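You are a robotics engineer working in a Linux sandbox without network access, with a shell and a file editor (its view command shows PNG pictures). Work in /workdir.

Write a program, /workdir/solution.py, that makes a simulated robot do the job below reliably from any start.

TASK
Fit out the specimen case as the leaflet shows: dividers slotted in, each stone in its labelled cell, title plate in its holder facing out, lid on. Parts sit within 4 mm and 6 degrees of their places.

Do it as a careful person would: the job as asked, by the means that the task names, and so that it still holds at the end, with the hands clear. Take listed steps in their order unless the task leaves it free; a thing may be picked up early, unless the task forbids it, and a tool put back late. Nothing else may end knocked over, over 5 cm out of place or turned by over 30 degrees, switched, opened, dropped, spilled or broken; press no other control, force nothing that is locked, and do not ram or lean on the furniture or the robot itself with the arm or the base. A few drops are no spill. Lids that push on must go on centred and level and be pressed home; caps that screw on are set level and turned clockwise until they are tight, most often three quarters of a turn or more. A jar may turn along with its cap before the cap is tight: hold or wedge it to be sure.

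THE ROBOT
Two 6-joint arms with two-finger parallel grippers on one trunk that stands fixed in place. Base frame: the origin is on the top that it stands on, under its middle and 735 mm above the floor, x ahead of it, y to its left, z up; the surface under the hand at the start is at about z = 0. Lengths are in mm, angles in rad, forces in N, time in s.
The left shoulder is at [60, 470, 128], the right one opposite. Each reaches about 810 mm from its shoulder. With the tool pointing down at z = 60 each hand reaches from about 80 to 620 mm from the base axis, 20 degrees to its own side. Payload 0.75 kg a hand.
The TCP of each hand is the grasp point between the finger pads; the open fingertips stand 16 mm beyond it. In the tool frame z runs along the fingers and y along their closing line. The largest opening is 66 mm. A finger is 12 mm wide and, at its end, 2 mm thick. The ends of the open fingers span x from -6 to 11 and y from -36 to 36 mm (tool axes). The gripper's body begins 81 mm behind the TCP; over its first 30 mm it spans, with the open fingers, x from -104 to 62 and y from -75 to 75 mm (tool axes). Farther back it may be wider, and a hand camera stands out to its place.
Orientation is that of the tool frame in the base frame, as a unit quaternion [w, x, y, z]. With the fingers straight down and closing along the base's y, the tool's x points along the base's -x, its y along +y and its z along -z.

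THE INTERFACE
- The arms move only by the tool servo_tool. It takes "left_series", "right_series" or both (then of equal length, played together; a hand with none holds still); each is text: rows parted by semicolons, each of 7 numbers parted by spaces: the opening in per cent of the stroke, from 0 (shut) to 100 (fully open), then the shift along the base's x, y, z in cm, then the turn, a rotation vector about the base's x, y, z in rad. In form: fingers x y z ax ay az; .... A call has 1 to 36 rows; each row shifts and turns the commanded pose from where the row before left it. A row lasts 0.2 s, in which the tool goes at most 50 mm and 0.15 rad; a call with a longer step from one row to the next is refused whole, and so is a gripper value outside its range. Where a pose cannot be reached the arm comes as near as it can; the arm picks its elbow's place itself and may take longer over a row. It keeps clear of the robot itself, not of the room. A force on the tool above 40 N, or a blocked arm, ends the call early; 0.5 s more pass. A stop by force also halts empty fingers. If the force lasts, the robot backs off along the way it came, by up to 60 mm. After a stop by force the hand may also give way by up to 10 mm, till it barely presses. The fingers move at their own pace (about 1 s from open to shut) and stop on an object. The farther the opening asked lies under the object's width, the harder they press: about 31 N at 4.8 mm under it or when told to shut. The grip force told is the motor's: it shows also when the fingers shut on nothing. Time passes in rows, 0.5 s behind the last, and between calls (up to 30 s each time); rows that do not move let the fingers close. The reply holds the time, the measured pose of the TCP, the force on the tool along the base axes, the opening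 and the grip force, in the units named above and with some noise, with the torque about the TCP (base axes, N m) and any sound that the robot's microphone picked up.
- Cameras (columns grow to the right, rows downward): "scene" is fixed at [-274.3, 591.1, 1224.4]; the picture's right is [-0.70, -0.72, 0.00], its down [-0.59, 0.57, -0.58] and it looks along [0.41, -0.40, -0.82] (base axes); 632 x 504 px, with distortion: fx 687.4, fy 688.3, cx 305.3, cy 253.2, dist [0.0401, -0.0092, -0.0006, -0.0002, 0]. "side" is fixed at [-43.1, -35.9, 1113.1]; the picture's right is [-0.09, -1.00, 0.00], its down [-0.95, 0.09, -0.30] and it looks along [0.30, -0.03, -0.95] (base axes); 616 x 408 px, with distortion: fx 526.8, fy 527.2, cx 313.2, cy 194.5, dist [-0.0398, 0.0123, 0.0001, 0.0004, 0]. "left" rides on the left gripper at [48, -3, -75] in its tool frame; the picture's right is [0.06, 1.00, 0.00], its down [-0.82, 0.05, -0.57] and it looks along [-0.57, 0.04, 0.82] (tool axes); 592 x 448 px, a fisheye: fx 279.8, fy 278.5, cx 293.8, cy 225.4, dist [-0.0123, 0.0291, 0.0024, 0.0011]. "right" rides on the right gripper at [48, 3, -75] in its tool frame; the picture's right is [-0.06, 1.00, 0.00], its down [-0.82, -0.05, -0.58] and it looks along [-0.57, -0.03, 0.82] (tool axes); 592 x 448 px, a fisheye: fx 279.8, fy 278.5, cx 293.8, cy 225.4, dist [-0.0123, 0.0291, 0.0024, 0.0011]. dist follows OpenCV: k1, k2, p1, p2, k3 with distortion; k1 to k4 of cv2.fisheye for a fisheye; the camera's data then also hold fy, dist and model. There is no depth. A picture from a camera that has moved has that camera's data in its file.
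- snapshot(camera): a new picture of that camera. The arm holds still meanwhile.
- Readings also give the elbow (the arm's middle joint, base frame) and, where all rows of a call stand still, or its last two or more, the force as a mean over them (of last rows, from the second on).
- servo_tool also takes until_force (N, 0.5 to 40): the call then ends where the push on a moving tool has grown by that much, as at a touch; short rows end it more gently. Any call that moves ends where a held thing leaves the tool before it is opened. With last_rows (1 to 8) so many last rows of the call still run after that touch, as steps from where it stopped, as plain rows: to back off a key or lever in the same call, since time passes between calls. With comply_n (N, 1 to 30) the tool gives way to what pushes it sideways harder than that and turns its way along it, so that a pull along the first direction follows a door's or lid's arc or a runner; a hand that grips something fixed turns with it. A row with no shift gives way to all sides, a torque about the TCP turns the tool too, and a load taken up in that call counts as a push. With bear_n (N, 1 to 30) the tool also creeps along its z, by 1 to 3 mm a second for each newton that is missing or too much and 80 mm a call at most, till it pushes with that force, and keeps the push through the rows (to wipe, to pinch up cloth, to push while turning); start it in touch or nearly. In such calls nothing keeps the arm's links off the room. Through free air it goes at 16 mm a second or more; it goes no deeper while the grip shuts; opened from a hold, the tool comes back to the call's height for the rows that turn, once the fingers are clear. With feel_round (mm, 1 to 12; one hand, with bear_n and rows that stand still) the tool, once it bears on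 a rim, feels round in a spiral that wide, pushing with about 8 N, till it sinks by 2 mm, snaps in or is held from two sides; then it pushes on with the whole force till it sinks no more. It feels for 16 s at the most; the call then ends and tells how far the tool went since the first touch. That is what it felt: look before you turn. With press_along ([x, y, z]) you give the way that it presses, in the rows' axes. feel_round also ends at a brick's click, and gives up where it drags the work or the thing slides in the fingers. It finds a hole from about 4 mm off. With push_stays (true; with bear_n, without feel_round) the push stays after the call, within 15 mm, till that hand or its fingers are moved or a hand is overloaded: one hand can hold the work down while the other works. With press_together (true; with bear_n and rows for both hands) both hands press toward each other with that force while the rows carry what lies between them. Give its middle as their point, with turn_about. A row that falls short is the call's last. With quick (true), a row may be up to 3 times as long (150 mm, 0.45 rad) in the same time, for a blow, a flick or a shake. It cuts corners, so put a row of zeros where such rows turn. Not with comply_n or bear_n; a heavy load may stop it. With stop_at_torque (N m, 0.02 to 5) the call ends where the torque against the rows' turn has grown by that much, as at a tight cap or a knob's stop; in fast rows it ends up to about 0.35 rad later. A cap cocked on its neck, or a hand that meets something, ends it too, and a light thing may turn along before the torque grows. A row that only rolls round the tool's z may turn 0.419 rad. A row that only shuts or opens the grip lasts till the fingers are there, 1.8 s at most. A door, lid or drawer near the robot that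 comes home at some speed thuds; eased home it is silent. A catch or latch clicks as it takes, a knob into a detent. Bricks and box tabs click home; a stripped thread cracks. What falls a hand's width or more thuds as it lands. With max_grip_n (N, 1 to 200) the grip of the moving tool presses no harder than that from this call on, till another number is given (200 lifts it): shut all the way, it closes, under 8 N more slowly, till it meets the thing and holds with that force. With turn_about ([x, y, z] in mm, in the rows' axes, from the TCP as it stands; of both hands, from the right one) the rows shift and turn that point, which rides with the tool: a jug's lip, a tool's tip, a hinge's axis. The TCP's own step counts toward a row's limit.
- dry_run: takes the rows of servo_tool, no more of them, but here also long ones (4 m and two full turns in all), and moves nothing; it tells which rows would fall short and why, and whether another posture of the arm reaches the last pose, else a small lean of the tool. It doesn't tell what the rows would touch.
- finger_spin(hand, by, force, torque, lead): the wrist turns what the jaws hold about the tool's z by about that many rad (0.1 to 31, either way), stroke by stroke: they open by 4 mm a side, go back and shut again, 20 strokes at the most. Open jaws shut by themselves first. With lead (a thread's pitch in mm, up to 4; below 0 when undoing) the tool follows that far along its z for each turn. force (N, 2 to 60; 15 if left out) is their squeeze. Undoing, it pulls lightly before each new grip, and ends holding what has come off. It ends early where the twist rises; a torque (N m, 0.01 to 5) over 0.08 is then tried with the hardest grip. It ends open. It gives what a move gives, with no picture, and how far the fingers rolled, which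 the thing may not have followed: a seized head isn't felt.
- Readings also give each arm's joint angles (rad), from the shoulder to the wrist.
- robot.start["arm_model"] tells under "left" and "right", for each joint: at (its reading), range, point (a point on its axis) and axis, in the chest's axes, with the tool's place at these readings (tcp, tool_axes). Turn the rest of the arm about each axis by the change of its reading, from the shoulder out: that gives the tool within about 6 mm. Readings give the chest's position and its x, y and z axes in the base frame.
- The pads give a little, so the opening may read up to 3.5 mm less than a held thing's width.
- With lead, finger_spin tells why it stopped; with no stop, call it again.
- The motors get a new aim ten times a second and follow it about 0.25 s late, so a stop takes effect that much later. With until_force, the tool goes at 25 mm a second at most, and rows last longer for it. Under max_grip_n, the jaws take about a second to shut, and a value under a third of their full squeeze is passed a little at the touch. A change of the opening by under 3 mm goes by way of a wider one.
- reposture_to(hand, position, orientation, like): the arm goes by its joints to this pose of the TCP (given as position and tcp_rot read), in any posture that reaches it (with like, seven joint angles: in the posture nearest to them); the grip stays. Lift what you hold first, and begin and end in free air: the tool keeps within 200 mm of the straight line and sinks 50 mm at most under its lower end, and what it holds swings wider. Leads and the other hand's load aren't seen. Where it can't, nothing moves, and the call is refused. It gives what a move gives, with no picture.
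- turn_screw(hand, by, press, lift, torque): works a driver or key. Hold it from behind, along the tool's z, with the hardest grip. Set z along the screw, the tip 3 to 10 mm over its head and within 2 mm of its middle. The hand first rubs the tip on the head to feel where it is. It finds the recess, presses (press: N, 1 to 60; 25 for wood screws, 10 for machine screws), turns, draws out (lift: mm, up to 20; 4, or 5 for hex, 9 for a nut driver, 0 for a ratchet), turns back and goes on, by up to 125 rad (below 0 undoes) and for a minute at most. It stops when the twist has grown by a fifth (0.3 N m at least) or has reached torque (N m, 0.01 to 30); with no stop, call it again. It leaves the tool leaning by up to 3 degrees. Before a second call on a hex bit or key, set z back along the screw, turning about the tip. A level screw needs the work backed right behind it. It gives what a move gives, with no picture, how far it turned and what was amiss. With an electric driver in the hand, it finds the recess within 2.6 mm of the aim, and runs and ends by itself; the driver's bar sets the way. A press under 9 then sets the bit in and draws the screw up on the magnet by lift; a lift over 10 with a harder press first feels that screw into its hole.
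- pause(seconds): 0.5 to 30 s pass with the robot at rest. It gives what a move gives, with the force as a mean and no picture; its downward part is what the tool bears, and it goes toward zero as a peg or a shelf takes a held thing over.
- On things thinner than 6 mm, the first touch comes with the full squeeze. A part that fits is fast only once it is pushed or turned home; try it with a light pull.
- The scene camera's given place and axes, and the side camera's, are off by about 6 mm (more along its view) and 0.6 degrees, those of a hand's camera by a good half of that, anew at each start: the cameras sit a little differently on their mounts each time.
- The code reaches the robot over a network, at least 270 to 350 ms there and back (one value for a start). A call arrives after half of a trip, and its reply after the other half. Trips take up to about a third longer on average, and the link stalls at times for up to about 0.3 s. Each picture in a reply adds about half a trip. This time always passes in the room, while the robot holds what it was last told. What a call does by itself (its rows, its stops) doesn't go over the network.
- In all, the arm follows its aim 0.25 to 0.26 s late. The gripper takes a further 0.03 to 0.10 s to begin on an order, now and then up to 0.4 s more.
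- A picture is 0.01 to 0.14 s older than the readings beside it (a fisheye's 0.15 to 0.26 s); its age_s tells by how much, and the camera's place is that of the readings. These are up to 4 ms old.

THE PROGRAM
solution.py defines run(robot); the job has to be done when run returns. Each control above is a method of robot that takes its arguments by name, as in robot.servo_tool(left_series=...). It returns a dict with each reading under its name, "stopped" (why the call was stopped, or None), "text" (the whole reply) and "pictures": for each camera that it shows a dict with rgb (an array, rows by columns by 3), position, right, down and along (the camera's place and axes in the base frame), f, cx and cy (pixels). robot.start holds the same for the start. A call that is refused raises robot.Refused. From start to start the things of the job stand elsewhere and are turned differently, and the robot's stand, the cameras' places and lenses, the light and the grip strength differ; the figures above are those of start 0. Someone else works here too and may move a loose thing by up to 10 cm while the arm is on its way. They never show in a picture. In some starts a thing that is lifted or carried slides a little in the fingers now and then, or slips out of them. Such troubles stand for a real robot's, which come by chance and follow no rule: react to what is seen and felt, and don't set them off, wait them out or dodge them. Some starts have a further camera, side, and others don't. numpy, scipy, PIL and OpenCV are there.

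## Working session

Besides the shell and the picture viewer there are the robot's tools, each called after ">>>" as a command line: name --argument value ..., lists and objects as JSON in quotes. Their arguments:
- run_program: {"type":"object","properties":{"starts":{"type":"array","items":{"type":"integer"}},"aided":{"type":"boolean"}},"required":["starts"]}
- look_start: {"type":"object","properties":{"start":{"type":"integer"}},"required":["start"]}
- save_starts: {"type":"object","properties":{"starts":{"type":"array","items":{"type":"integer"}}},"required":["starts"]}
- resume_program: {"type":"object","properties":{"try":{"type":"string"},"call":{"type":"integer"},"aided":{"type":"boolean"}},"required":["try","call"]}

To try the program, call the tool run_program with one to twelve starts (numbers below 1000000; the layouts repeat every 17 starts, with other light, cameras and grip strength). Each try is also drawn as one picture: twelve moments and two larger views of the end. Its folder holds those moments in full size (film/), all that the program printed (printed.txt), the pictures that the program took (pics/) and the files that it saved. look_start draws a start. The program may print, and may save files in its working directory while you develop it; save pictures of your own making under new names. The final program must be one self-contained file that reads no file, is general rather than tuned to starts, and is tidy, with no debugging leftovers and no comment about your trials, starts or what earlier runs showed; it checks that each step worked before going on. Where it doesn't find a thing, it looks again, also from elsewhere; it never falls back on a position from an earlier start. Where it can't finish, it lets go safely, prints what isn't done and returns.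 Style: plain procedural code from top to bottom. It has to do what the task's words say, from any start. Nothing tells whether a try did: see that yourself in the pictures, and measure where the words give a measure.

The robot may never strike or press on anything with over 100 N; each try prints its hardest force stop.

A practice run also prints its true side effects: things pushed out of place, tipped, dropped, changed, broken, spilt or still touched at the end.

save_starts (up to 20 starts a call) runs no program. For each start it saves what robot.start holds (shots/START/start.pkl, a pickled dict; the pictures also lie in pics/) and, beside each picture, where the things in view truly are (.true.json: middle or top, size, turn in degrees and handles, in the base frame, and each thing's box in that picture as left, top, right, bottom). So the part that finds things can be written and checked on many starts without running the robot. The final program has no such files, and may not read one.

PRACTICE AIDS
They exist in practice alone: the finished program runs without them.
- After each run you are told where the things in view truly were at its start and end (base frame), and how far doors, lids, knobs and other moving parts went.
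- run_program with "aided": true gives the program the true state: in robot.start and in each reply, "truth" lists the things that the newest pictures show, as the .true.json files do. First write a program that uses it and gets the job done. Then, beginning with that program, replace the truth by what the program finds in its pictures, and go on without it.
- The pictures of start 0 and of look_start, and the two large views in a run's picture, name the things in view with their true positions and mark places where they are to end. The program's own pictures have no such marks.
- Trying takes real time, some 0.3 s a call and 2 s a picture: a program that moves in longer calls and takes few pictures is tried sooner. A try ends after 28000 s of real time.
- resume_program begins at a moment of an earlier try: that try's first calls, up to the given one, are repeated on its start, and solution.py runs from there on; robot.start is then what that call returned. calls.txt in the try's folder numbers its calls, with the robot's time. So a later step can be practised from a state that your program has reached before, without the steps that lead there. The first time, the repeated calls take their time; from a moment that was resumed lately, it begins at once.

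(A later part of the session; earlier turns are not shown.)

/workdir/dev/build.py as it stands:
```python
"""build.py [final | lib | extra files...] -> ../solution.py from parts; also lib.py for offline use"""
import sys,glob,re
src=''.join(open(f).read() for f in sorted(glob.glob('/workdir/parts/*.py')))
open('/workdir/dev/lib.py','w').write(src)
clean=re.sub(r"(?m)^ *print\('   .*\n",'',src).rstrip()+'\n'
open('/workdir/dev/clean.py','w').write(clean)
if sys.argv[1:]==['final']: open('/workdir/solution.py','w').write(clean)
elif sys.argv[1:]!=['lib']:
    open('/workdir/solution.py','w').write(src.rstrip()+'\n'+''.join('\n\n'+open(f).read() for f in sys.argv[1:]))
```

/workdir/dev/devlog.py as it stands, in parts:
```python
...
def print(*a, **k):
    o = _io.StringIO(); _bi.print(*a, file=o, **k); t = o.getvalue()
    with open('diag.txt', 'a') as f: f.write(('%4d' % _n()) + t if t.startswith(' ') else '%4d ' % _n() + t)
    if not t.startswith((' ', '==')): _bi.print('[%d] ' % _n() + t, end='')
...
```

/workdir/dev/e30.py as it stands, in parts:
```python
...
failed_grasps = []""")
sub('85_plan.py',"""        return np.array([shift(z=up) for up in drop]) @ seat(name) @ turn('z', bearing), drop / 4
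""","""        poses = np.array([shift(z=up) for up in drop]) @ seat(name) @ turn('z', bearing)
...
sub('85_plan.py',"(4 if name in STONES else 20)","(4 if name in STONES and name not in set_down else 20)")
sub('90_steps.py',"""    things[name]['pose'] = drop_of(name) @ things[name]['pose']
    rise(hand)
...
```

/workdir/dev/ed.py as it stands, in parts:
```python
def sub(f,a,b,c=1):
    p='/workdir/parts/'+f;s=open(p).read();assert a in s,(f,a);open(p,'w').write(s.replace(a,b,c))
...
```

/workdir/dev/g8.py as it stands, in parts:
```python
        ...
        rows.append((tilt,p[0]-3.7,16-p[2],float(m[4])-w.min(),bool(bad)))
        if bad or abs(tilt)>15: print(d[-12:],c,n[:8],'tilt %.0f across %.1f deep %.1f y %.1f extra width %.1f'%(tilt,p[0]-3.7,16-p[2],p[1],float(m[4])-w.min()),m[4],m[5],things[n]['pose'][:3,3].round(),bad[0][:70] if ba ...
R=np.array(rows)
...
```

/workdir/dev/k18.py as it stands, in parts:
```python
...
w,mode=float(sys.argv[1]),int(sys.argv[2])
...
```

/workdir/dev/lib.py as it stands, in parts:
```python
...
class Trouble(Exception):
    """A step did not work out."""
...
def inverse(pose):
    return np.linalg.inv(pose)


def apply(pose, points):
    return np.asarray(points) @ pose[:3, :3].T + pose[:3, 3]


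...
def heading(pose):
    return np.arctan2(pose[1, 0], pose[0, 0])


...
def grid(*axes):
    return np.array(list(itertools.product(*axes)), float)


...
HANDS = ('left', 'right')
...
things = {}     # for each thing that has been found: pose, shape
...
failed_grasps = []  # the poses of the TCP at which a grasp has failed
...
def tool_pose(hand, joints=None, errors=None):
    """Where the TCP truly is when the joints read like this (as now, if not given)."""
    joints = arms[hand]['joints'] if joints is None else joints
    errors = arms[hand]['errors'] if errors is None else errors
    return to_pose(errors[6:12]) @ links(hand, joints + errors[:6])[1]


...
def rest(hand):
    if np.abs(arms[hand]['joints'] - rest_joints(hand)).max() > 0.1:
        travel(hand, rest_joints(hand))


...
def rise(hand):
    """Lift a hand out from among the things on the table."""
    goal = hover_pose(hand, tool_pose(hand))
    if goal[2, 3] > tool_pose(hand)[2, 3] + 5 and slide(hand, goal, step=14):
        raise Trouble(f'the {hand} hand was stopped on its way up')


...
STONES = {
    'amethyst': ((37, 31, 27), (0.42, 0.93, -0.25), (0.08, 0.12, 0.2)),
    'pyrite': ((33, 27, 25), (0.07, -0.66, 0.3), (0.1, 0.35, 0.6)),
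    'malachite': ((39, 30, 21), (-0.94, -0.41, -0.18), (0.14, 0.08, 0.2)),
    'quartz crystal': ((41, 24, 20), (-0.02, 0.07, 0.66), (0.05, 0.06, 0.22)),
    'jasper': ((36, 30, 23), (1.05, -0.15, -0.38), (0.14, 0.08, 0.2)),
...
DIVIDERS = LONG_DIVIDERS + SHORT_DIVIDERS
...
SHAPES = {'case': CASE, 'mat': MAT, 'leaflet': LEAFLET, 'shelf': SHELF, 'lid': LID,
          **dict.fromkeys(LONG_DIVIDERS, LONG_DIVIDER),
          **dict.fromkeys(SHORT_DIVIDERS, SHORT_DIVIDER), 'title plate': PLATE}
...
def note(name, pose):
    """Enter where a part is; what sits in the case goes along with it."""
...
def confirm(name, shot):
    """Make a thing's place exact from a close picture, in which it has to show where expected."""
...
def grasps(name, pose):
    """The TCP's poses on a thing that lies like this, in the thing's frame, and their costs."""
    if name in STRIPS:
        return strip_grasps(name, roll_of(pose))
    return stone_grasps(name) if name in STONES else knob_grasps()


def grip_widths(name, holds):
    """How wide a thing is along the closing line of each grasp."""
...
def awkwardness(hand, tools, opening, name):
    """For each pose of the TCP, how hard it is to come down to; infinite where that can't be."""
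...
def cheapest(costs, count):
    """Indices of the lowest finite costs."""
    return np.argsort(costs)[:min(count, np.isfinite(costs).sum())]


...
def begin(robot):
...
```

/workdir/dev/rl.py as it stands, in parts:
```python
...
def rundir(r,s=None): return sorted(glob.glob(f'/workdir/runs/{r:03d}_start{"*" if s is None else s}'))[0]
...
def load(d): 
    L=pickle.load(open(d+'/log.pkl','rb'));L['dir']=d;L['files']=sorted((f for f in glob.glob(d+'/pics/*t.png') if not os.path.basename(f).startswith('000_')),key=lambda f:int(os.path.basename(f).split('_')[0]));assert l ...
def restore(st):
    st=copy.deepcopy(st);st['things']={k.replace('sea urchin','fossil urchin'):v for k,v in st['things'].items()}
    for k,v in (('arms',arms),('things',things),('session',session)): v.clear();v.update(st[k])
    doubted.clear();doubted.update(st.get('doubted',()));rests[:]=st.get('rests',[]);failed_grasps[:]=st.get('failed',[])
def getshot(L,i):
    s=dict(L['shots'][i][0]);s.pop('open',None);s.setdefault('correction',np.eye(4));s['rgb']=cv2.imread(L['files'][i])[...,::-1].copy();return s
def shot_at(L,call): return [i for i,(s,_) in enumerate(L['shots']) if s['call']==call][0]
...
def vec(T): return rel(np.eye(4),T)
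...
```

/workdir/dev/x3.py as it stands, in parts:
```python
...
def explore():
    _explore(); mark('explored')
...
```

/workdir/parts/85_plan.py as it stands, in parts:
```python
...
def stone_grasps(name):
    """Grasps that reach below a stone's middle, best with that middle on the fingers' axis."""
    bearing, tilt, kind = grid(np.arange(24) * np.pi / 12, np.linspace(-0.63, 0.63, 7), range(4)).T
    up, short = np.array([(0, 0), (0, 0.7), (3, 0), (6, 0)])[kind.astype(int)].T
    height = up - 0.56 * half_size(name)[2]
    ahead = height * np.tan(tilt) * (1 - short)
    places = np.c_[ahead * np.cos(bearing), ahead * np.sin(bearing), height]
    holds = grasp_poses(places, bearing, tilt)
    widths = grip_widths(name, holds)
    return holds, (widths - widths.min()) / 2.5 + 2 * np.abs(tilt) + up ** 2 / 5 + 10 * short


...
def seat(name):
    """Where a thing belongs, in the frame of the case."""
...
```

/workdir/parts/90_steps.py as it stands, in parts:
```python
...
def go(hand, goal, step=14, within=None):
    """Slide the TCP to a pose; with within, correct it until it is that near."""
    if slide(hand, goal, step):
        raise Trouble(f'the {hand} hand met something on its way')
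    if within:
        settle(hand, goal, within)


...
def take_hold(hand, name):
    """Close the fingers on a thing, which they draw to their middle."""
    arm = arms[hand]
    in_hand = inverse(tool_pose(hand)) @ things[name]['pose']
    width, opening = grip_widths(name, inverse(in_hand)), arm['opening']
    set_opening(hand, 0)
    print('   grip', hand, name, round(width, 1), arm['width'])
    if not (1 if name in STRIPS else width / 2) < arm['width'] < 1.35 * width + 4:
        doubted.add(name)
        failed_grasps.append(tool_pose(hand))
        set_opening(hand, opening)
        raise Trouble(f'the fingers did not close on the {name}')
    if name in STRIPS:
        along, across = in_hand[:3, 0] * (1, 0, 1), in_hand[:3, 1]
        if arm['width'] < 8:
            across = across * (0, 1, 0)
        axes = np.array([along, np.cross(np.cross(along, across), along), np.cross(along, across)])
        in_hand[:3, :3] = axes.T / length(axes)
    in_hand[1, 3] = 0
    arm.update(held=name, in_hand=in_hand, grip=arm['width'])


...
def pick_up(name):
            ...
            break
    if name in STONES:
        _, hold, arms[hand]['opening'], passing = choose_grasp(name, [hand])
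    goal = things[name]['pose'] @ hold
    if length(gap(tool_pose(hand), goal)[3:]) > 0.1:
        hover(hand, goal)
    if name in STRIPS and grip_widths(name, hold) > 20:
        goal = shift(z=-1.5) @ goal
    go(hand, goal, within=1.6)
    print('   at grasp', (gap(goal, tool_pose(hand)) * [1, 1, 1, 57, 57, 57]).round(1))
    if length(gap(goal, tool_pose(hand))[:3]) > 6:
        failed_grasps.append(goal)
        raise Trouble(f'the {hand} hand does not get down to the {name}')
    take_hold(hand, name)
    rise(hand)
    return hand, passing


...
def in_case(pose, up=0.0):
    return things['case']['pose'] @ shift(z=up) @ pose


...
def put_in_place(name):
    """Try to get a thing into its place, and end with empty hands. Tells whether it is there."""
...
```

```bash
cd /workdir/runs; for a in "127 596 625" "134 430 455" "136 415 440"; do set -- $a; echo "== $1"; awk -v a=$2 -v b=$3 '$1>=a && $1<=b' 019_start$1/diag.txt | cut -c1-110 | egrep "held|at end|ends|plate:|seat T|grip"; done; echo == 148;  awk '$1>=104 && $1<=150' 019_start148/diag.txt | cut -c1-110 | egrep "held|at |ends|r:|seat T|grip"; cat ../dev/x5.py ../dev/x3.py; sed -n 1,60p ../dev/devlog.py
```

```text
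== 127
 599   held by right seen by ['right', 'left'] 0.63 [ 0.2 -0.2 -0.6  0.1  0.1 -0.2]
 606   at end [-0.3 -0.8  1.9 -0.  -0.3  0. ]
 608   held by right seen by ['right', 'left'] 0.8 [-1.   0.4 -0.6 -0.5  4.7 -0.8]
 608   ends [ 4.3 -1.5] [0.3 0.2 1.4 4.7 0.2 0.4]
 609 title plate: the title plate does not go into its holder
 615   held by right seen by ['right', 'left'] 0.7 [-0.4  0.   1.1 -0.   2.   1. ]
 619   at end [ 0.2  0.5 -0.5 -0.3 -0.2 -0.2]
 621   held by right seen by ['right', 'left'] 0.8 [ 0.6 -0.1 -0.2  0.4  1.3  0.5]
 621   ends [-0.2 -1.3] [ 0.1 -0.1 -0.7  0.9 -0.5  0.7]
== 134
 432   held by right seen by ['right', 'left'] 0.65 [-0.7  0.1  0.2 -0.4  0.2 -0.1]
 439   at end [-0.4  2.4  3.5  0.3 -0.2 -0. ]
 441   held by right seen by ['right', 'left'] 0.73 [-1.2  0.2 -1.7 -0.3  8.6 -0.8]
 441   ends [ 7.4 -3.5] [0.3 3.6 2.  8.9 0.1 1.3]
 442 title plate: the title plate does not go into its holder
 448   held by right seen by ['right', 'left'] 0.71 [ 0.9 -0.1  1.9  1.5 -1.6  1.2]
 453   at end [ 0.4  0.  -0.2 -0.1 -0.  -0.2]
 455   held by right seen by ['right', 'left'] 0.66 [ 0.7 -0.2 -0.1 -1.2  0.1  0.7]
 455   ends [-0.4 -0.2] [ 0.2 -0.7 -0.3 -0.2  1.1  0.5]
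== 136
 417   held by right seen by ['right', 'left'] 0.62 [ 0.8 -0.2 -0.2  0.3 -0.8 -0. ]
 424   at end [ 0.   2.4  3.5  0.4 -0.4  0.1]
 426   held by right seen by ['right', 'left'] 0.71 [-0.3  0.4  3.   0.6  1.7 -0.3]
 426   ends [7.7 5.2] [-0.4  2.7  6.5  2.1 -1.   0.2]
 427 title plate: the title plate does not go into its holder
 433   held by right seen by ['right', 'left'] 0.62 [-0.9 -0.1 -1.6 -0.1  3.3  0.1]
 440   at end [-0.2  0.8  0.7  0.1 -0.1  0.3]
== 148
 105   at grasp [-0.1  0.5 -1.1  0.1 -0.2  0. ]
 106   grip left second long divider 4.2 3.3
 112   held by left seen by ['left', 'right'] 0.77 [-0.5 -0.2 -0.2  0.  -0.1  0. ]
 114   at 44 [ 0.1 -0.4 44.3 -0.  -0.  -0.1]
 115   at 20 [ 1.2  0.1 23.3 -0.2 -0.1 -0.1]
 116   held by left seen by ['right'] 0.74 [ 0.1 -0.   0.6  0.   5.  -0. ]
 116   ends [34.5 13.2]
 116 second long divider: the second long divider does not go into its slots
 122   held by left seen by ['left', 'right'] 0.75 [-0.4  0.3 -0.2  0.2 -0.4 -0.1]
 126   at 44 [-0.8 -1.4 45.  -0.4  0.1 -0.2]
 127   at 20 [ 0.5  0.4 20.8  0.1 -0.3  0.1]
 128   held by left seen by ['right'] 0.79 [ 0.4  0.  -0.1  0.  -6.1  0. ]
 128   ends [ 7.5 34. ]
 128 second long divider: the second long divider does not go into its slots
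 134   held by left seen by ['left', 'right'] 0.76 [-0.1 -0.5  0.4 -0.2 -0.   0.1]
 135   at 44 [ 0.4 -0.6 43.2 -0.1  0.2  0.1]
 136   at 20 [ 0.3 -0.  23.8 -0.4 -0.2 -0.2]
 137   held by left seen by ['right'] 0.75 [-0.1  0.  -0.   0.   4.6 -0. ]
 137   ends [33.1 14.6]
 137 second long divider: the second long divider does not go into its slots
 143   held by left seen by ['left', 'right'] 0.78 [-0.1  0.5 -0.3  0.1 -0.2 -0.2]
 147   at 44 [ 0.9 -0.5 43.6 -0.1 -0.2  0.2]
 148   at 20 [-0.   0.4 20.3 -0.  -0.  -0.5]
 149   held by left seen by ['right'] 0.76 [-0.3  0.   0.2  0.  -0.2  0. ]
 149   ends [19.9 21.1]
 150   at -2 [ 0.4 -0.2  0.  -0.2 -0.1  0.1]
def drop_looks(hand, middle, tag):
    middle = np.r_[middle[:2], 25]
    hand = nearest_hand(middle)
    calls = []
    for aside in ((0, 60), (0, -60), (-70, 0), (50, 0)):
        try:
            calls.append(look(hand, middle + (*aside, 0), middle + (*aside, 270) + (-40, 0, 0), things)['call'])
        except Trouble as t: print('   look', t)
    LOG['notes'].append((tag, calls, middle))
    print('   drop', tag, calls, middle.round())


def drop(hand, name, where):
    if where != 'lift':
        hold = inverse(arms[hand]['in_hand'])
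        goal = hover_pose(hand, tool_pose(hand))
        to = things['case']['pose'][:2, 3] - things[name]['pose'][:2, 3]
        for share in ((0.9, 0.8, 0.7, 0.6) if where == 'case' else (0.45, 0.3)):
            g = joints_for(hand, shift(*to * share, 20) @ turn('z', 0) @ goal @ turn('z', 0.35))
            if joint_margin(g) > 0.02 and free_path(hand, g) is not None:
                travel(hand, g); break
    middle = things[name]['pose'][:3, 3].copy()
    let_go(hand, 12); doubted.add(name)
    set_opening(hand, 40)
    drop_looks(hand, middle, name)


def run(robot):
    begin(robot)
    explore(); mark('explored')
    k = int(things['amethyst']['pose'][0, 3] + abs(things['jasper']['pose'][1, 3])) % 6 if is_known('amethyst') and is_known('jasper') else 0
    near = [n for n in STONES if is_known(n) and min(length(things[n]['pose'][:2, 3] - SHOULDER[h][:2, 3]) for h in HANDS) < 150]
    print('near base', near, 'k', k)
    for name in near[:2]:
        put_in_place(name); mark(name)
    global let_go
    real_let_go, count = let_go, [0]
    def trial_let_go(hand, gap_width):
        if gap_width == 5 and count[0] < 2:
            count[0] += 1
            go(hand, shift(z=14) @ tool_pose(hand), step=4)
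            raise Trouble('trial')
        real_let_go(hand, gap_width)
    let_go = trial_let_go
    if k % 3 == 0:
        try:
            hand, _ = pick_up('title plate'); drop(hand, 'title plate', 'lift')
        except Trouble as t: print(t)
    else:
        put_in_place('title plate')
    mark('title plate')
    let_go = real_let_go
    if free_hands() == list(HANDS):
        for name, where in zip((SHORT_DIVIDERS[0], LONG_DIVIDERS[0], SHORT_DIVIDERS[1], LONG_DIVIDERS[1]), np.roll(['lift', 'lift', 'way', 'lift', 'case', 'lift'], k)):
            try:
                for hand in HANDS: rise(hand)
                hand, _ = pick_up(name); drop(hand, name, where)
            except Trouble as t: print(name, t)
            mark(name)
    for hand in HANDS: rest(hand)
_explore, _put = explore, put_in_place
def explore():
    _explore(); mark('explored')
def put_in_place(name):
    ok = _put(name); mark(name)
    return ok
# ---- development wrapper ----
import pickle as _pk, copy as _cp, time as _tm, traceback as _tb
np.set_printoptions(suppress=True, linewidth=200, precision=2)
LOG = dict(calls=[], shots=[], marks=[], notes=[])
import builtins as _bi, io as _io
def print(*a, **k):
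    o = _io.StringIO(); _bi.print(*a, file=o, **k); t = o.getvalue()
    with open('diag.txt', 'a') as f: f.write(('%4d' % _n()) + t if t.startswith(' ') else '%4d ' % _n() + t)
    if not t.startswith((' ', '==')): _bi.print('[%d] ' % _n() + t, end='')
class _Proxy:
    def __init__(s, r): s._r = r; s.start = r.start; s.Refused = r.Refused
    def __getattr__(s, n):
        f = getattr(s._r, n)
        def call(**k):
            r = f(**k)
            LOG['calls'].append((n, k, {a: b for a, b in r.items() if a != 'pictures'}))
            if r.get('stopped'): print('   [%d] stopped: %s' % (_n(), r['stopped']))
            t = r.get('text', '')
            for line in t.splitlines():
                if any(w in line.lower() for w in ('reach', 'sound', 'heard', 'thud', 'click')): print('   [%d] %s' % (_n(), line[:200]))
            return r
        return call
_BASE = [0]
def _n(): return _BASE[0] + len(LOG['calls'])
def _state(): return _cp.deepcopy(dict(arms=arms, doubted=doubted, rests=rests, failed=failed_grasps, things={k: {a: b for a, b in v.items() if a != 'shots'} for k, v in things.items()}, session={k: v for k, v in session.items() if k not in ('robot', 'shots')}))
def mark(name): LOG['marks'].append((name, _n(), _state())); print('== [%d] %s  (cpu %.0f)' % (_n(), name, _tm.process_time())); _dump()
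def _dump(): _pk.dump(LOG, open('log.pkl', 'wb'))
_photo = photograph
def photograph(hand):
    s = _photo(hand); s['call'] = _n()
    LOG['shots'].append(({k: v for k, v in s.items() if k != 'rgb'}, _state()))
    return s
_run = run
def run(robot):
    LOG['start'] = {a: b for a, b in robot.start.items() if a != 'pictures'}
    try: _run(_Proxy(robot))
    except Exception: print(_tb.format_exc())
    finally: mark('end')
```

```bash
cd /workdir/dev; export OMP_NUM_THREADS=1; cat > g10.py <<'E'
from rl import *
import sys
L=load(rundir(int(sys.argv[1]),sys.argv[2]));c=int(sys.argv[3]);n=sys.argv[4];h='right'
i=shot_at(L,c);restore(L['shots'][i][1]);s=getshot(L,i);confirm(n,s)
P=things[n]['pose'];print(P[:3,3],np.degrees(heading(P)),things[n]['widths'],vec(things['mat']['pose']))
holds,costs=grasps(n,P);tools=P@holds;w=grip_widths(n,holds)
b,t,k=grid(np.arange(24)*15,np.linspace(-36,36,7),range(4)).T
for op in (w.min()+9,w.min()+20,w.max()+9,w.max()+20):
    tight=np.where(op-w>8.9,np.abs(op-w-20)/11,np.inf);aw=awkwardness(h,tools,op,n);p=costs+tight+aw
    print('opening',op)
    for kind in range(4):
        for j in cheapest(np.where(k==kind,p,np.inf),2): print('   b %d t %d kind %d w %.1f cost %.1f tight %.1f awk %.1f total %.1f'%(b[j],t[j],k[j],w[j],costs[j],tight[j],aw[j],p[j]))
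E
python g10.py 19 127 279 'quartz crystal'; python g10.py 18 126 $(grep -B6 "grip right quartz" ../runs/018_start126/diag.txt | grep "confirm quartz" | awk '{print $1}'|head -1) 'quartz crystal'; python v.py 19 127 279,577 2; sed -n 1,110p ../parts/30_room.py
```

```text
   confirm quartz crystal 0.0
[ 201.17 -266.84   10.  ] 82.49999999999999 [24.25 24.42 27.05 29.69 32.07 34.18 36.32 38.52 40.37 42.14 43.25 43.81 44.31 44.5  44.31 43.55 42.1  40.25 38.05 35.83 33.46 31.24 28.93 26.48] [375.84 -47.28   9.57   0.06   0.01   0.14]
opening 33.24837868687355
   b 0 t 0 kind 3 w 24.2 cost 7.2 tight 1.0 awk 2.1 total 10.3
   b 180 t 0 kind 3 w 24.2 cost 7.2 tight 1.0 awk 2.9 total 11.1
opening 44.24837868687355
   b 0 t 0 kind 3 w 24.2 cost 7.2 tight 0.0 awk 2.1 total 9.3
   b 180 t 0 kind 3 w 24.2 cost 7.2 tight 0.0 awk 2.9 total 10.1
opening 53.307509095342375
   b 285 t 0 kind 0 w 44.3 cost 8.0 tight 1.0 awk 1.1 total 10.1
   b 270 t 0 kind 0 w 44.3 cost 8.0 tight 1.0 awk 1.1 total 10.1
   b 285 t 0 kind 1 w 44.3 cost 15.0 tight 1.0 awk 1.1 total 17.1
   b 270 t 0 kind 1 w 44.3 cost 15.0 tight 1.0 awk 1.1 total 17.1
   b 300 t 12 kind 2 w 42.1 cost 9.4 tight 0.8 awk 1.6 total 11.7
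   b 285 t 0 kind 2 w 44.3 cost 9.8 tight 1.0 awk 1.0 total 11.8
   b 0 t 0 kind 3 w 24.2 cost 7.2 tight 0.8 awk 2.1 total 10.1
   b 180 t 0 kind 3 w 24.2 cost 7.2 tight 0.8 awk 2.9 total 10.9
opening 64.30750909534237
   b 285 t 0 kind 0 w 44.3 cost 8.0 tight 0.0 awk 1.2 total 9.2
   b 270 t 0 kind 0 w 44.3 cost 8.0 tight 0.0 awk 1.2 total 9.2
   b 285 t 0 kind 1 w 44.3 cost 15.0 tight 0.0 awk 1.2 total 16.2
   b 270 t 0 kind 1 w 44.3 cost 15.0 tight 0.0 awk 1.2 total 16.2
   b 285 t 0 kind 2 w 44.3 cost 9.8 tight 0.0 awk 1.0 total 10.8
   b 270 t 0 kind 2 w 44.3 cost 9.8 tight 0.0 awk 1.0 total 10.9
   b 0 t 0 kind 3 w 24.2 cost 7.2 tight 1.8 awk 2.1 total 11.1
   b 180 t 0 kind 3 w 24.2 cost 7.2 tight 1.8 awk 2.9 total 11.9
   confirm quartz crystal 1.0
[200.36 -57.2   10.  ] -75.0 [24.99 25.29 27.7  30.19 32.56 34.79 37.18 39.41 41.6  43.09 44.54 45.31 45.5  45.31 44.81 44.05 42.54 40.37 38.52 36.32 34.39 32.54 30.12 27.67] [378.    52.24   8.85   0.09  -0.01   0.21]
opening 33.99063019122335
   b 0 t 0 kind 0 w 25.0 cost 0.0 tight 1.0 awk 3.1 total 4.1
   b 0 t 0 kind 1 w 25.0 cost 7.0 tight 1.0 awk 3.1 total 11.1
   b 0 t -12 kind 1 w 25.0 cost 7.4 tight 1.0 awk 3.3 total 11.8
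   b 0 t 0 kind 2 w 25.0 cost 1.8 tight 1.0 awk 3.1 total 5.9
   b 0 t 12 kind 2 w 25.0 cost 2.2 tight 1.0 awk 2.7 total 5.9
   b 0 t 0 kind 3 w 25.0 cost 7.2 tight 1.0 awk 1.7 total 9.9
   b 180 t 0 kind 3 w 25.0 cost 7.2 tight 1.0 awk 1.8 total 10.0
opening 44.99063019122335
   b 30 t -36 kind 2 w 32.6 cost 6.1 tight 0.7 awk 1.9 total 8.7
   b 210 t 24 kind 2 w 32.6 cost 5.7 tight 0.7 awk 2.7 total 9.1
   b 180 t 0 kind 3 w 25.0 cost 7.2 tight 0.0 awk 1.8 total 9.0
   b 0 t 0 kind 3 w 25.0 cost 7.2 tight 0.0 awk 2.0 total 9.2
opening 54.499999927736454
   b 45 t 0 kind 0 w 37.2 cost 4.9 tight 0.2 awk 2.5 total 7.7
   b 60 t 0 kind 0 w 41.6 cost 6.6 tight 0.6 awk 1.0 total 8.3
   b 45 t 0 kind 1 w 37.2 cost 11.9 tight 0.2 awk 2.5 total 14.7
   b 60 t 0 kind 1 w 41.6 cost 13.6 tight 0.6 awk 1.0 total 15.3
   b 45 t 0 kind 2 w 37.2 cost 6.7 tight 0.2 awk 2.5 total 9.4
   b 45 t 12 kind 2 w 37.2 cost 7.1 tight 0.2 awk 2.5 total 9.9
   b 210 t 0 kind 3 w 32.6 cost 10.2 tight 0.2 awk 1.9 total 12.3
   b 30 t -12 kind 3 w 32.6 cost 10.6 tight 0.2 awk 1.7 total 12.5
opening 65.49999992773645
   b 60 t 0 kind 0 w 41.6 cost 6.6 tight 0.4 awk 1.2 total 8.2
   b 60 t -12 kind 0 w 41.6 cost 7.1 tight 0.4 awk 1.0 total 8.4
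   b 60 t 0 kind 1 w 41.6 cost 13.6 tight 0.4 awk 1.2 total 15.2
   b 60 t -12 kind 1 w 41.6 cost 14.1 tight 0.4 awk 0.9 total 15.4
   b 60 t 0 kind 2 w 41.6 cost 8.4 tight 0.4 awk 0.9 total 9.7
   b 60 t -12 kind 2 w 41.6 cost 8.9 tight 0.4 awk 0.9 total 10.1
   b 45 t 0 kind 3 w 37.2 cost 12.1 tight 0.8 awk 1.6 total 14.4
   b 45 t -12 kind 3 w 37.2 cost 12.5 tight 0.8 awk 1.2 total 14.5
# --------------------------------------------------------------------------
# Keeping clear of things
# --------------------------------------------------------------------------

MAT_TOP = 9.0
LOOSE_TOP, HOVER = 50.0, 74.0    # no way leads lower than the one; hands wait at the other
BODY_BALLS = np.array(
    [(0, y, -104, 30) for y in (-50, 0, 50)] + [(50, 0, -88, 18), (0, 0, -150, 46)]
    + [(x, y, -120, 34) for x in (-35, -75) for y in (-20, 20)] + [(0, 0, -205, 58)], float)
FIXTURES = np.array([box((-56, 56), (-56, 56), (0, 70)), box((-30, 30), (-30, 30), (0, 1100))])
STANDS = {hand: [(68, 470 * SIDE[hand], 11, x, y, 11) for x, y in ((100, 42), (72, 72), (42, 100))]
          for hand in HANDS}
BASE_RADIUS, BASE_TOP = 108.0, 84.0     # the robot keeps each hand this far off its own arm's base


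def finger_points(opening, side):
    """Corners of one finger's outline at several heights, in the tool frame."""
    return np.array([(x, side * (opening / 2 + y), 16 - up)
                     for up in (0, 6, 12, 18, 24, 30, 36, 44, 52, 61, 74)
                     for x in (-1.5 - 0.42 * up, 4, 9 + 0.2 * up if up < 60 else 31)
                     for y in (0.11 * up, 0.5 + 0.47 * up)])


def hand_balls(opening, load=None):
    """Balls (x, y, z, radius in the tool frame) that cover the hand and what it holds."""
    points = [finger_points(opening, side) for side in (-1, 1)]
    points = np.vstack(points + ([] if load is None else [load]))
    carriages = [(0, side * (opening / 2 + 14), -68, 28) for side in (-1, 1)]
    return np.vstack([np.c_[points, np.zeros(len(points))], carriages, BODY_BALLS])


def carried_points(name, in_hand):
    """Points all over a thing's boxes, in the frame of the hand that holds it."""
    return apply(in_hand, np.vstack([
        grid(*[np.linspace(m - h, m + h, 2 + int(h / 12)) for m, h in zip(part[:3], part[3:])])
        for part in things[name]['shape']['boxes']]))


def arm_balls(hand, joints, balls):
    """Middles (pose, ball, xyz) and radii of the balls that cover an arm."""
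    errors = arms[hand]['errors']
    elbow, tool = to_pose(errors[6:12]) @ np.array(links(hand, np.atleast_2d(joints) + errors[:6]))
    in_hand = balls[:, :3] @ tool[:, :3, :3].transpose(0, 2, 1) + tool[:, None, :3, 3]
    along = np.linspace(0, 1, 6)[:, None]
    joint = elbow[:, None, :3, 3]
    forearm = joint + along * FOREARM * elbow[:, None, :3, 0]
    upper = joint + 0.8 * along * (SHOULDER[hand][:3, 3] - joint)
    return np.concatenate([in_hand, forearm, upper], axis=1), np.r_[balls[:, 3], [50] * 12]


def present_balls(hand):
    """The balls of a hand with its present opening and load."""
    arm = arms[hand]
    load = carried_points(arm['held'], arm['in_hand']) if arm['held'] else None
    return hand_balls(max(arm['width'], arm['opening']), load)


def distance_from(beyond):
    """The distance from a body, given how far points lie beyond its faces along each axis."""
    return np.sqrt((np.maximum(beyond, 0) ** 2).sum(axis=0)) + np.minimum(beyond.max(axis=0), 0)


def base_gap(hand, joints, balls):
    """For each row of joint angles, how near the hand comes to its own arm's base."""
    tool = links(hand, np.atleast_2d(joints))[1]
    x, y, z = (tool[:, :3, :3] @ balls[:, :3].T + tool[:, :3, 3:]).transpose(1, 0, 2)
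    aside = np.sqrt((x - SHOULDER[hand][0, 3]) ** 2 + (y - SHOULDER[hand][1, 3]) ** 2)
    return (distance_from(np.array([aside - BASE_RADIUS, z - BASE_TOP])) - balls[:, 3]).min(axis=1)


def clearance(hand, joints, balls=None, ignore=(), floor=LOOSE_TOP, other_arm=True):
    """For each row of joint angles, how near the arm comes to anything (60 mm at most)."""
    balls = present_balls(hand) if balls is None else balls
    middles, radii = arm_balls(hand, joints, balls)
    room = np.minimum((middles[..., 2] - radii).min(axis=1) - floor, base_gap(hand, joints, balls))
    room = np.minimum(room, arm_gap(hand, middles, radii) if other_arm else 60).clip(max=60)
    points = np.float32(middles.reshape(-1, 3).T.copy())
    obstacles = [(np.eye(4), FIXTURES), (np.eye(4), STANDS[hand]), *rests]
    obstacles += [(thing['pose'], thing['shape']['boxes']) for name, thing in things.items()
                  if name not in (*ignore, *doubted, arms[hand]['held'])]
    for pose, boxes in obstacles:
        back, boxes = np.float32(inverse(pose)), np.float32(boxes).T.copy()
        local = back[:3, :3] @ points + back[:3, 3:]
        low, high = (boxes[:3] - boxes[3:]).min(axis=1), (boxes[:3] + boxes[3:]).max(axis=1)
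        beyond = np.maximum(low[:, None] - local, local - high[:, None]).max(axis=0)
        near = np.flatnonzero(beyond.reshape(len(room), -1) - radii < room[:, None])
        local = local.take(near, axis=1)[:, None]
        away = distance_from(np.abs(local - boxes[:3, :, None]) - boxes[3:, :, None])
        np.minimum.at(room, near // len(radii), away.min(axis=0) - radii[near % len(radii)])
    return room


def arm_gap(hand, middles, radii):
    """For each pose, the distance of an arm's balls from the other arm as that stands now."""
    other = OTHER[hand]
    theirs, sizes = arm_balls(other, arms[other]['joints'], hand_balls(arms[other]['width']))
    return ball_distance(middles, radii, theirs[0], sizes)


def ball_distance(middles, radii, others, other_radii):
    """For each pose, the least distance of its balls from a set of other balls."""
    keep, keep_other = thinned(radii), thinned(other_radii)
    apart = length(middles[:, keep, None] - others[keep_other])
    return (apart - np.maximum(radii[keep, None], 4) - np.maximum(other_radii[keep_other], 4)
            ).min(axis=(1, 2))


def thinned(radii):
    """Selects all true balls, and every fifth of those that are mere points."""
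    return (radii > 0) | (np.arange(len(radii)) % 5 == 0)
```

View /workdir/v/a.png

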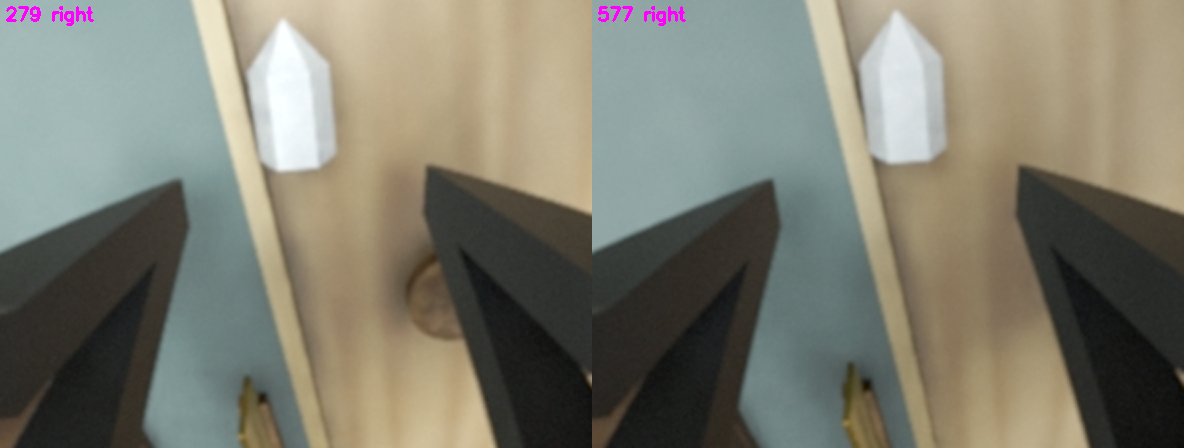

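```bash
cd /workdir/dev; export OMP_NUM_THREADS=1; cat > e31.py <<'E'
from ed import *
sub('85_plan.py',"""    return holds, (widths - widths.min()) / 2.5 + 2 * np.abs(tilt) + up ** 2 / 5 + 10 * short
""","""    shallow = up ** 2 / 5 + 10 * short + 15 * (height > 0)
    return holds, (widths - widths.min()) / 2.5 + 2 * np.abs(tilt) + shallow
""")
sub('90_steps.py',"""        failed_grasps.append(tool_pose(hand))
        set_opening""","""        set_opening""")
sub('90_steps.py',"""    go(hand, goal, within=1.6)
""","""    # A grasp counts as failed until it has lifted the thing.
    failed_grasps.append(goal)
    go(hand, goal, within=1.6)
""")
sub('90_steps.py',"""        failed_grasps.append(goal)
        raise Trouble(f'the {hand} hand does not get down""","""        raise Trouble(f'the {hand} hand does not get down""")
sub('90_steps.py',"""    rise(hand)
    return hand, passing
""","""    rise(hand)
    failed_grasps.pop()
    return hand, passing
""")
E
python e31.py; grep -n "failed_grasps" ../parts/*.py; cat > x6.py <<'E'
def run(robot):
    begin(robot)
    explore()
    mat = things['mat']
    def edge(n):
        p = apply(inverse(mat['pose']), things[n]['pose'][:3, 3])
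        return abs(max(abs(p[0]) - 159.5, abs(p[1]) - 440) - 12)
    names = sorted(filter(is_known, STONES), key=edge)
    print('near edge', [(n, round(float(edge(n)))) for n in names[:4]])
    for n in DIVIDERS:
        note(n + ' ghost' if False else n, things[n]['pose']) if n in things else None
        things['ghost ' + n] = {'shape': SHAPES[n], 'pose': in_case(seat(n)), 'seat': seat(n)}
    for name in names[:2]:
        if edge(name) < 12: put_in_place(name)
    for hand in HANDS: rest(hand)
E
python build.py x3.py x6.py devlog.py; python g8.py 17 18 2>/dev/null >/dev/null; sed -i 's/if bad or abs(tilt)>15:/if bad or 16-p[2]<3.5:/' g8.py; python g8.py 16 17 18 19 2>/dev/null | grep -v "slipped\|close" | cut -c1-130
```

```text
../parts/20_arms.py:24:failed_grasps = []  # the poses of the TCP at which a grasp has failed
../parts/85_plan.py:184:    for failed in failed_grasps:
../parts/90_steps.py:107:            failed_grasps.append(before @ hold)
../parts/90_steps.py:119:    failed_grasps.append(goal)
../parts/90_steps.py:126:    failed_grasps.pop()
016_start101 968 ammonite tilt -0 across -1.6 deep 3.3 y -0.2 extra width 0.0 39.0 36.5 [111. -62.   8.] 
016_start101 989 ammonite tilt -0 across -1.5 deep 3.2 y -0.2 extra width 0.0 39.0 36.5 [110. -59.   8.] 
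016_start101 1001 ammonite tilt -0 across -0.1 deep 3.2 y -0.3 extra width 0.0 39.0 36.5 [111. -58.   8.] 
016_start101 1011 ammonite tilt 0 across -1.1 deep 3.5 y 0.3 extra width 0.0 39.0 36.9 [109. -58.   8.] 
016_start101 1580 ammonite tilt 0 across -0.4 deep 3.2 y -0.9 extra width 0.0 39.0 36.9 [110. -59.   8.] 
016_start101 1590 ammonite tilt -0 across 0.3 deep 3.5 y 0.1 extra width -0.0 39.0 36.9 [106. -29.   8.] 
016_start105 291 ammonite tilt 0 across -1.3 deep 1.7 y 0.4 extra width 1.5 41.0 39.2 [ 218. -381.   11.] 
016_start108 250 pyrite tilt -12 across -0.6 deep 2.9 y -1.5 extra width -0.0 31.0 25.5 [298. -67.  22.] 
017_start113 250 quartz c tilt -36 across -4.9 deep 2.3 y 3.0 extra width 0.6 24.5 21.6 [ 623. -205.   10.] 
017_start114 382 pyrite tilt 36 across 2.5 deep 3.0 y -0.4 extra width 3.7 29.7 26.5 [ 142. -375.   12.] 
017_start118 272 jasper tilt 0 across -0.4 deep 2.7 y 0.7 extra width -0.0 30.0 27.0 [ 314. -396.   14.] 
018_start121 308 ammonite tilt -0 across -1.7 deep 2.6 y -2.3 extra width 0.5 39.2 36.1 [250. 178.  17.] 
018_start122 267 ammonite tilt 0 across -1.0 deep 1.5 y 0.2 extra width 0.0 40.0 36.3 [ 218. -381.   11.] 
018_start126 257 quartz c tilt 24 across -1.5 deep 2.3 y -0.9 extra width 0.0 25.0 21.4 [200. -57.  10.] 
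018_start131 332 ammonite tilt -0 across -0.5 deep 3.0 y 1.6 extra width 0.0 38.5 36.0 [169.  -3.   8.] 
019_start127 429 jasper tilt 24 across -0.6 deep 3.5 y -0.5 extra width -0.0 28.5 26.2 [ 227. -544.   12.] 
019_start127 580 quartz c tilt -0 across -0.1 deep 0.6 y -0.6 extra width 0.0 23.8 21.6 [ 202. -262.   10.] 
019_start128 246 malachit tilt -24 across 0.0 deep 3.5 y 1.1 extra width 1.8 35.6 27.2 [ 213. -290.   13.] 
019_start129 286 malachit tilt -12 across -0.9 deep 3.5 y -1.3 extra width 0.0 32.4 28.1 [190.  61.  10.] 
019_start129 338 ammonite tilt -0 across -0.6 deep 1.2 y 1.1 extra width 0.0 38.2 36.4 [152. -38.   8.] 
019_start129 444 carnelia tilt 24 across -0.9 deep 2.7 y 0.7 extra width 1.0 27.5 23.8 [ 663. -286.   10.] 
019_start130 285 quartz c tilt 24 across -1.0 deep 2.2 y 0.8 extra width 8.3 33.0 21.6 [ 625. -203.   10.] 
019_start134 413 carnelia tilt 12 across -0.7 deep 3.2 y -1.1 extra width 11.4 38.0 35.5 [ 450. -212.   20.] 
019_start136 397 carnelia tilt 12 across -1.1 deep 1.1 y -1.3 extra width -0.0 33.1 23.4 [ 213. -350.   10.] 
019_start139 205 pyrite tilt 12 across -1.1 deep 3.3 y 0.1 extra width 2.4 32.6 30.0 [ 214. -449.   12.] 
019_start139 292 ammonite tilt 0 across -1.2 deep 1.0 y -0.7 extra width 0.0 40.0 38.6 [ 218. -379.   11.] 
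019_start142 299 ammonite tilt -0 across -1.5 deep 1.9 y -0.9 extra width -0.0 38.8 36.1 [112.  81.   8.] 
019_start142 342 obsidian tilt 0 across -1.0 deep 2.6 y 0.9 extra width -0.0 27.5 25.0 [171.  41.  17.] 
019_start148 299 malachit tilt -12 across -0.9 deep 3.0 y 0.1 extra width -0.0 33.3 28.7 [157. -19.  10.] 
0 6 439 27.0
6 18 119 1.0
18 30 98 6.0
30 50 29 5.0
```

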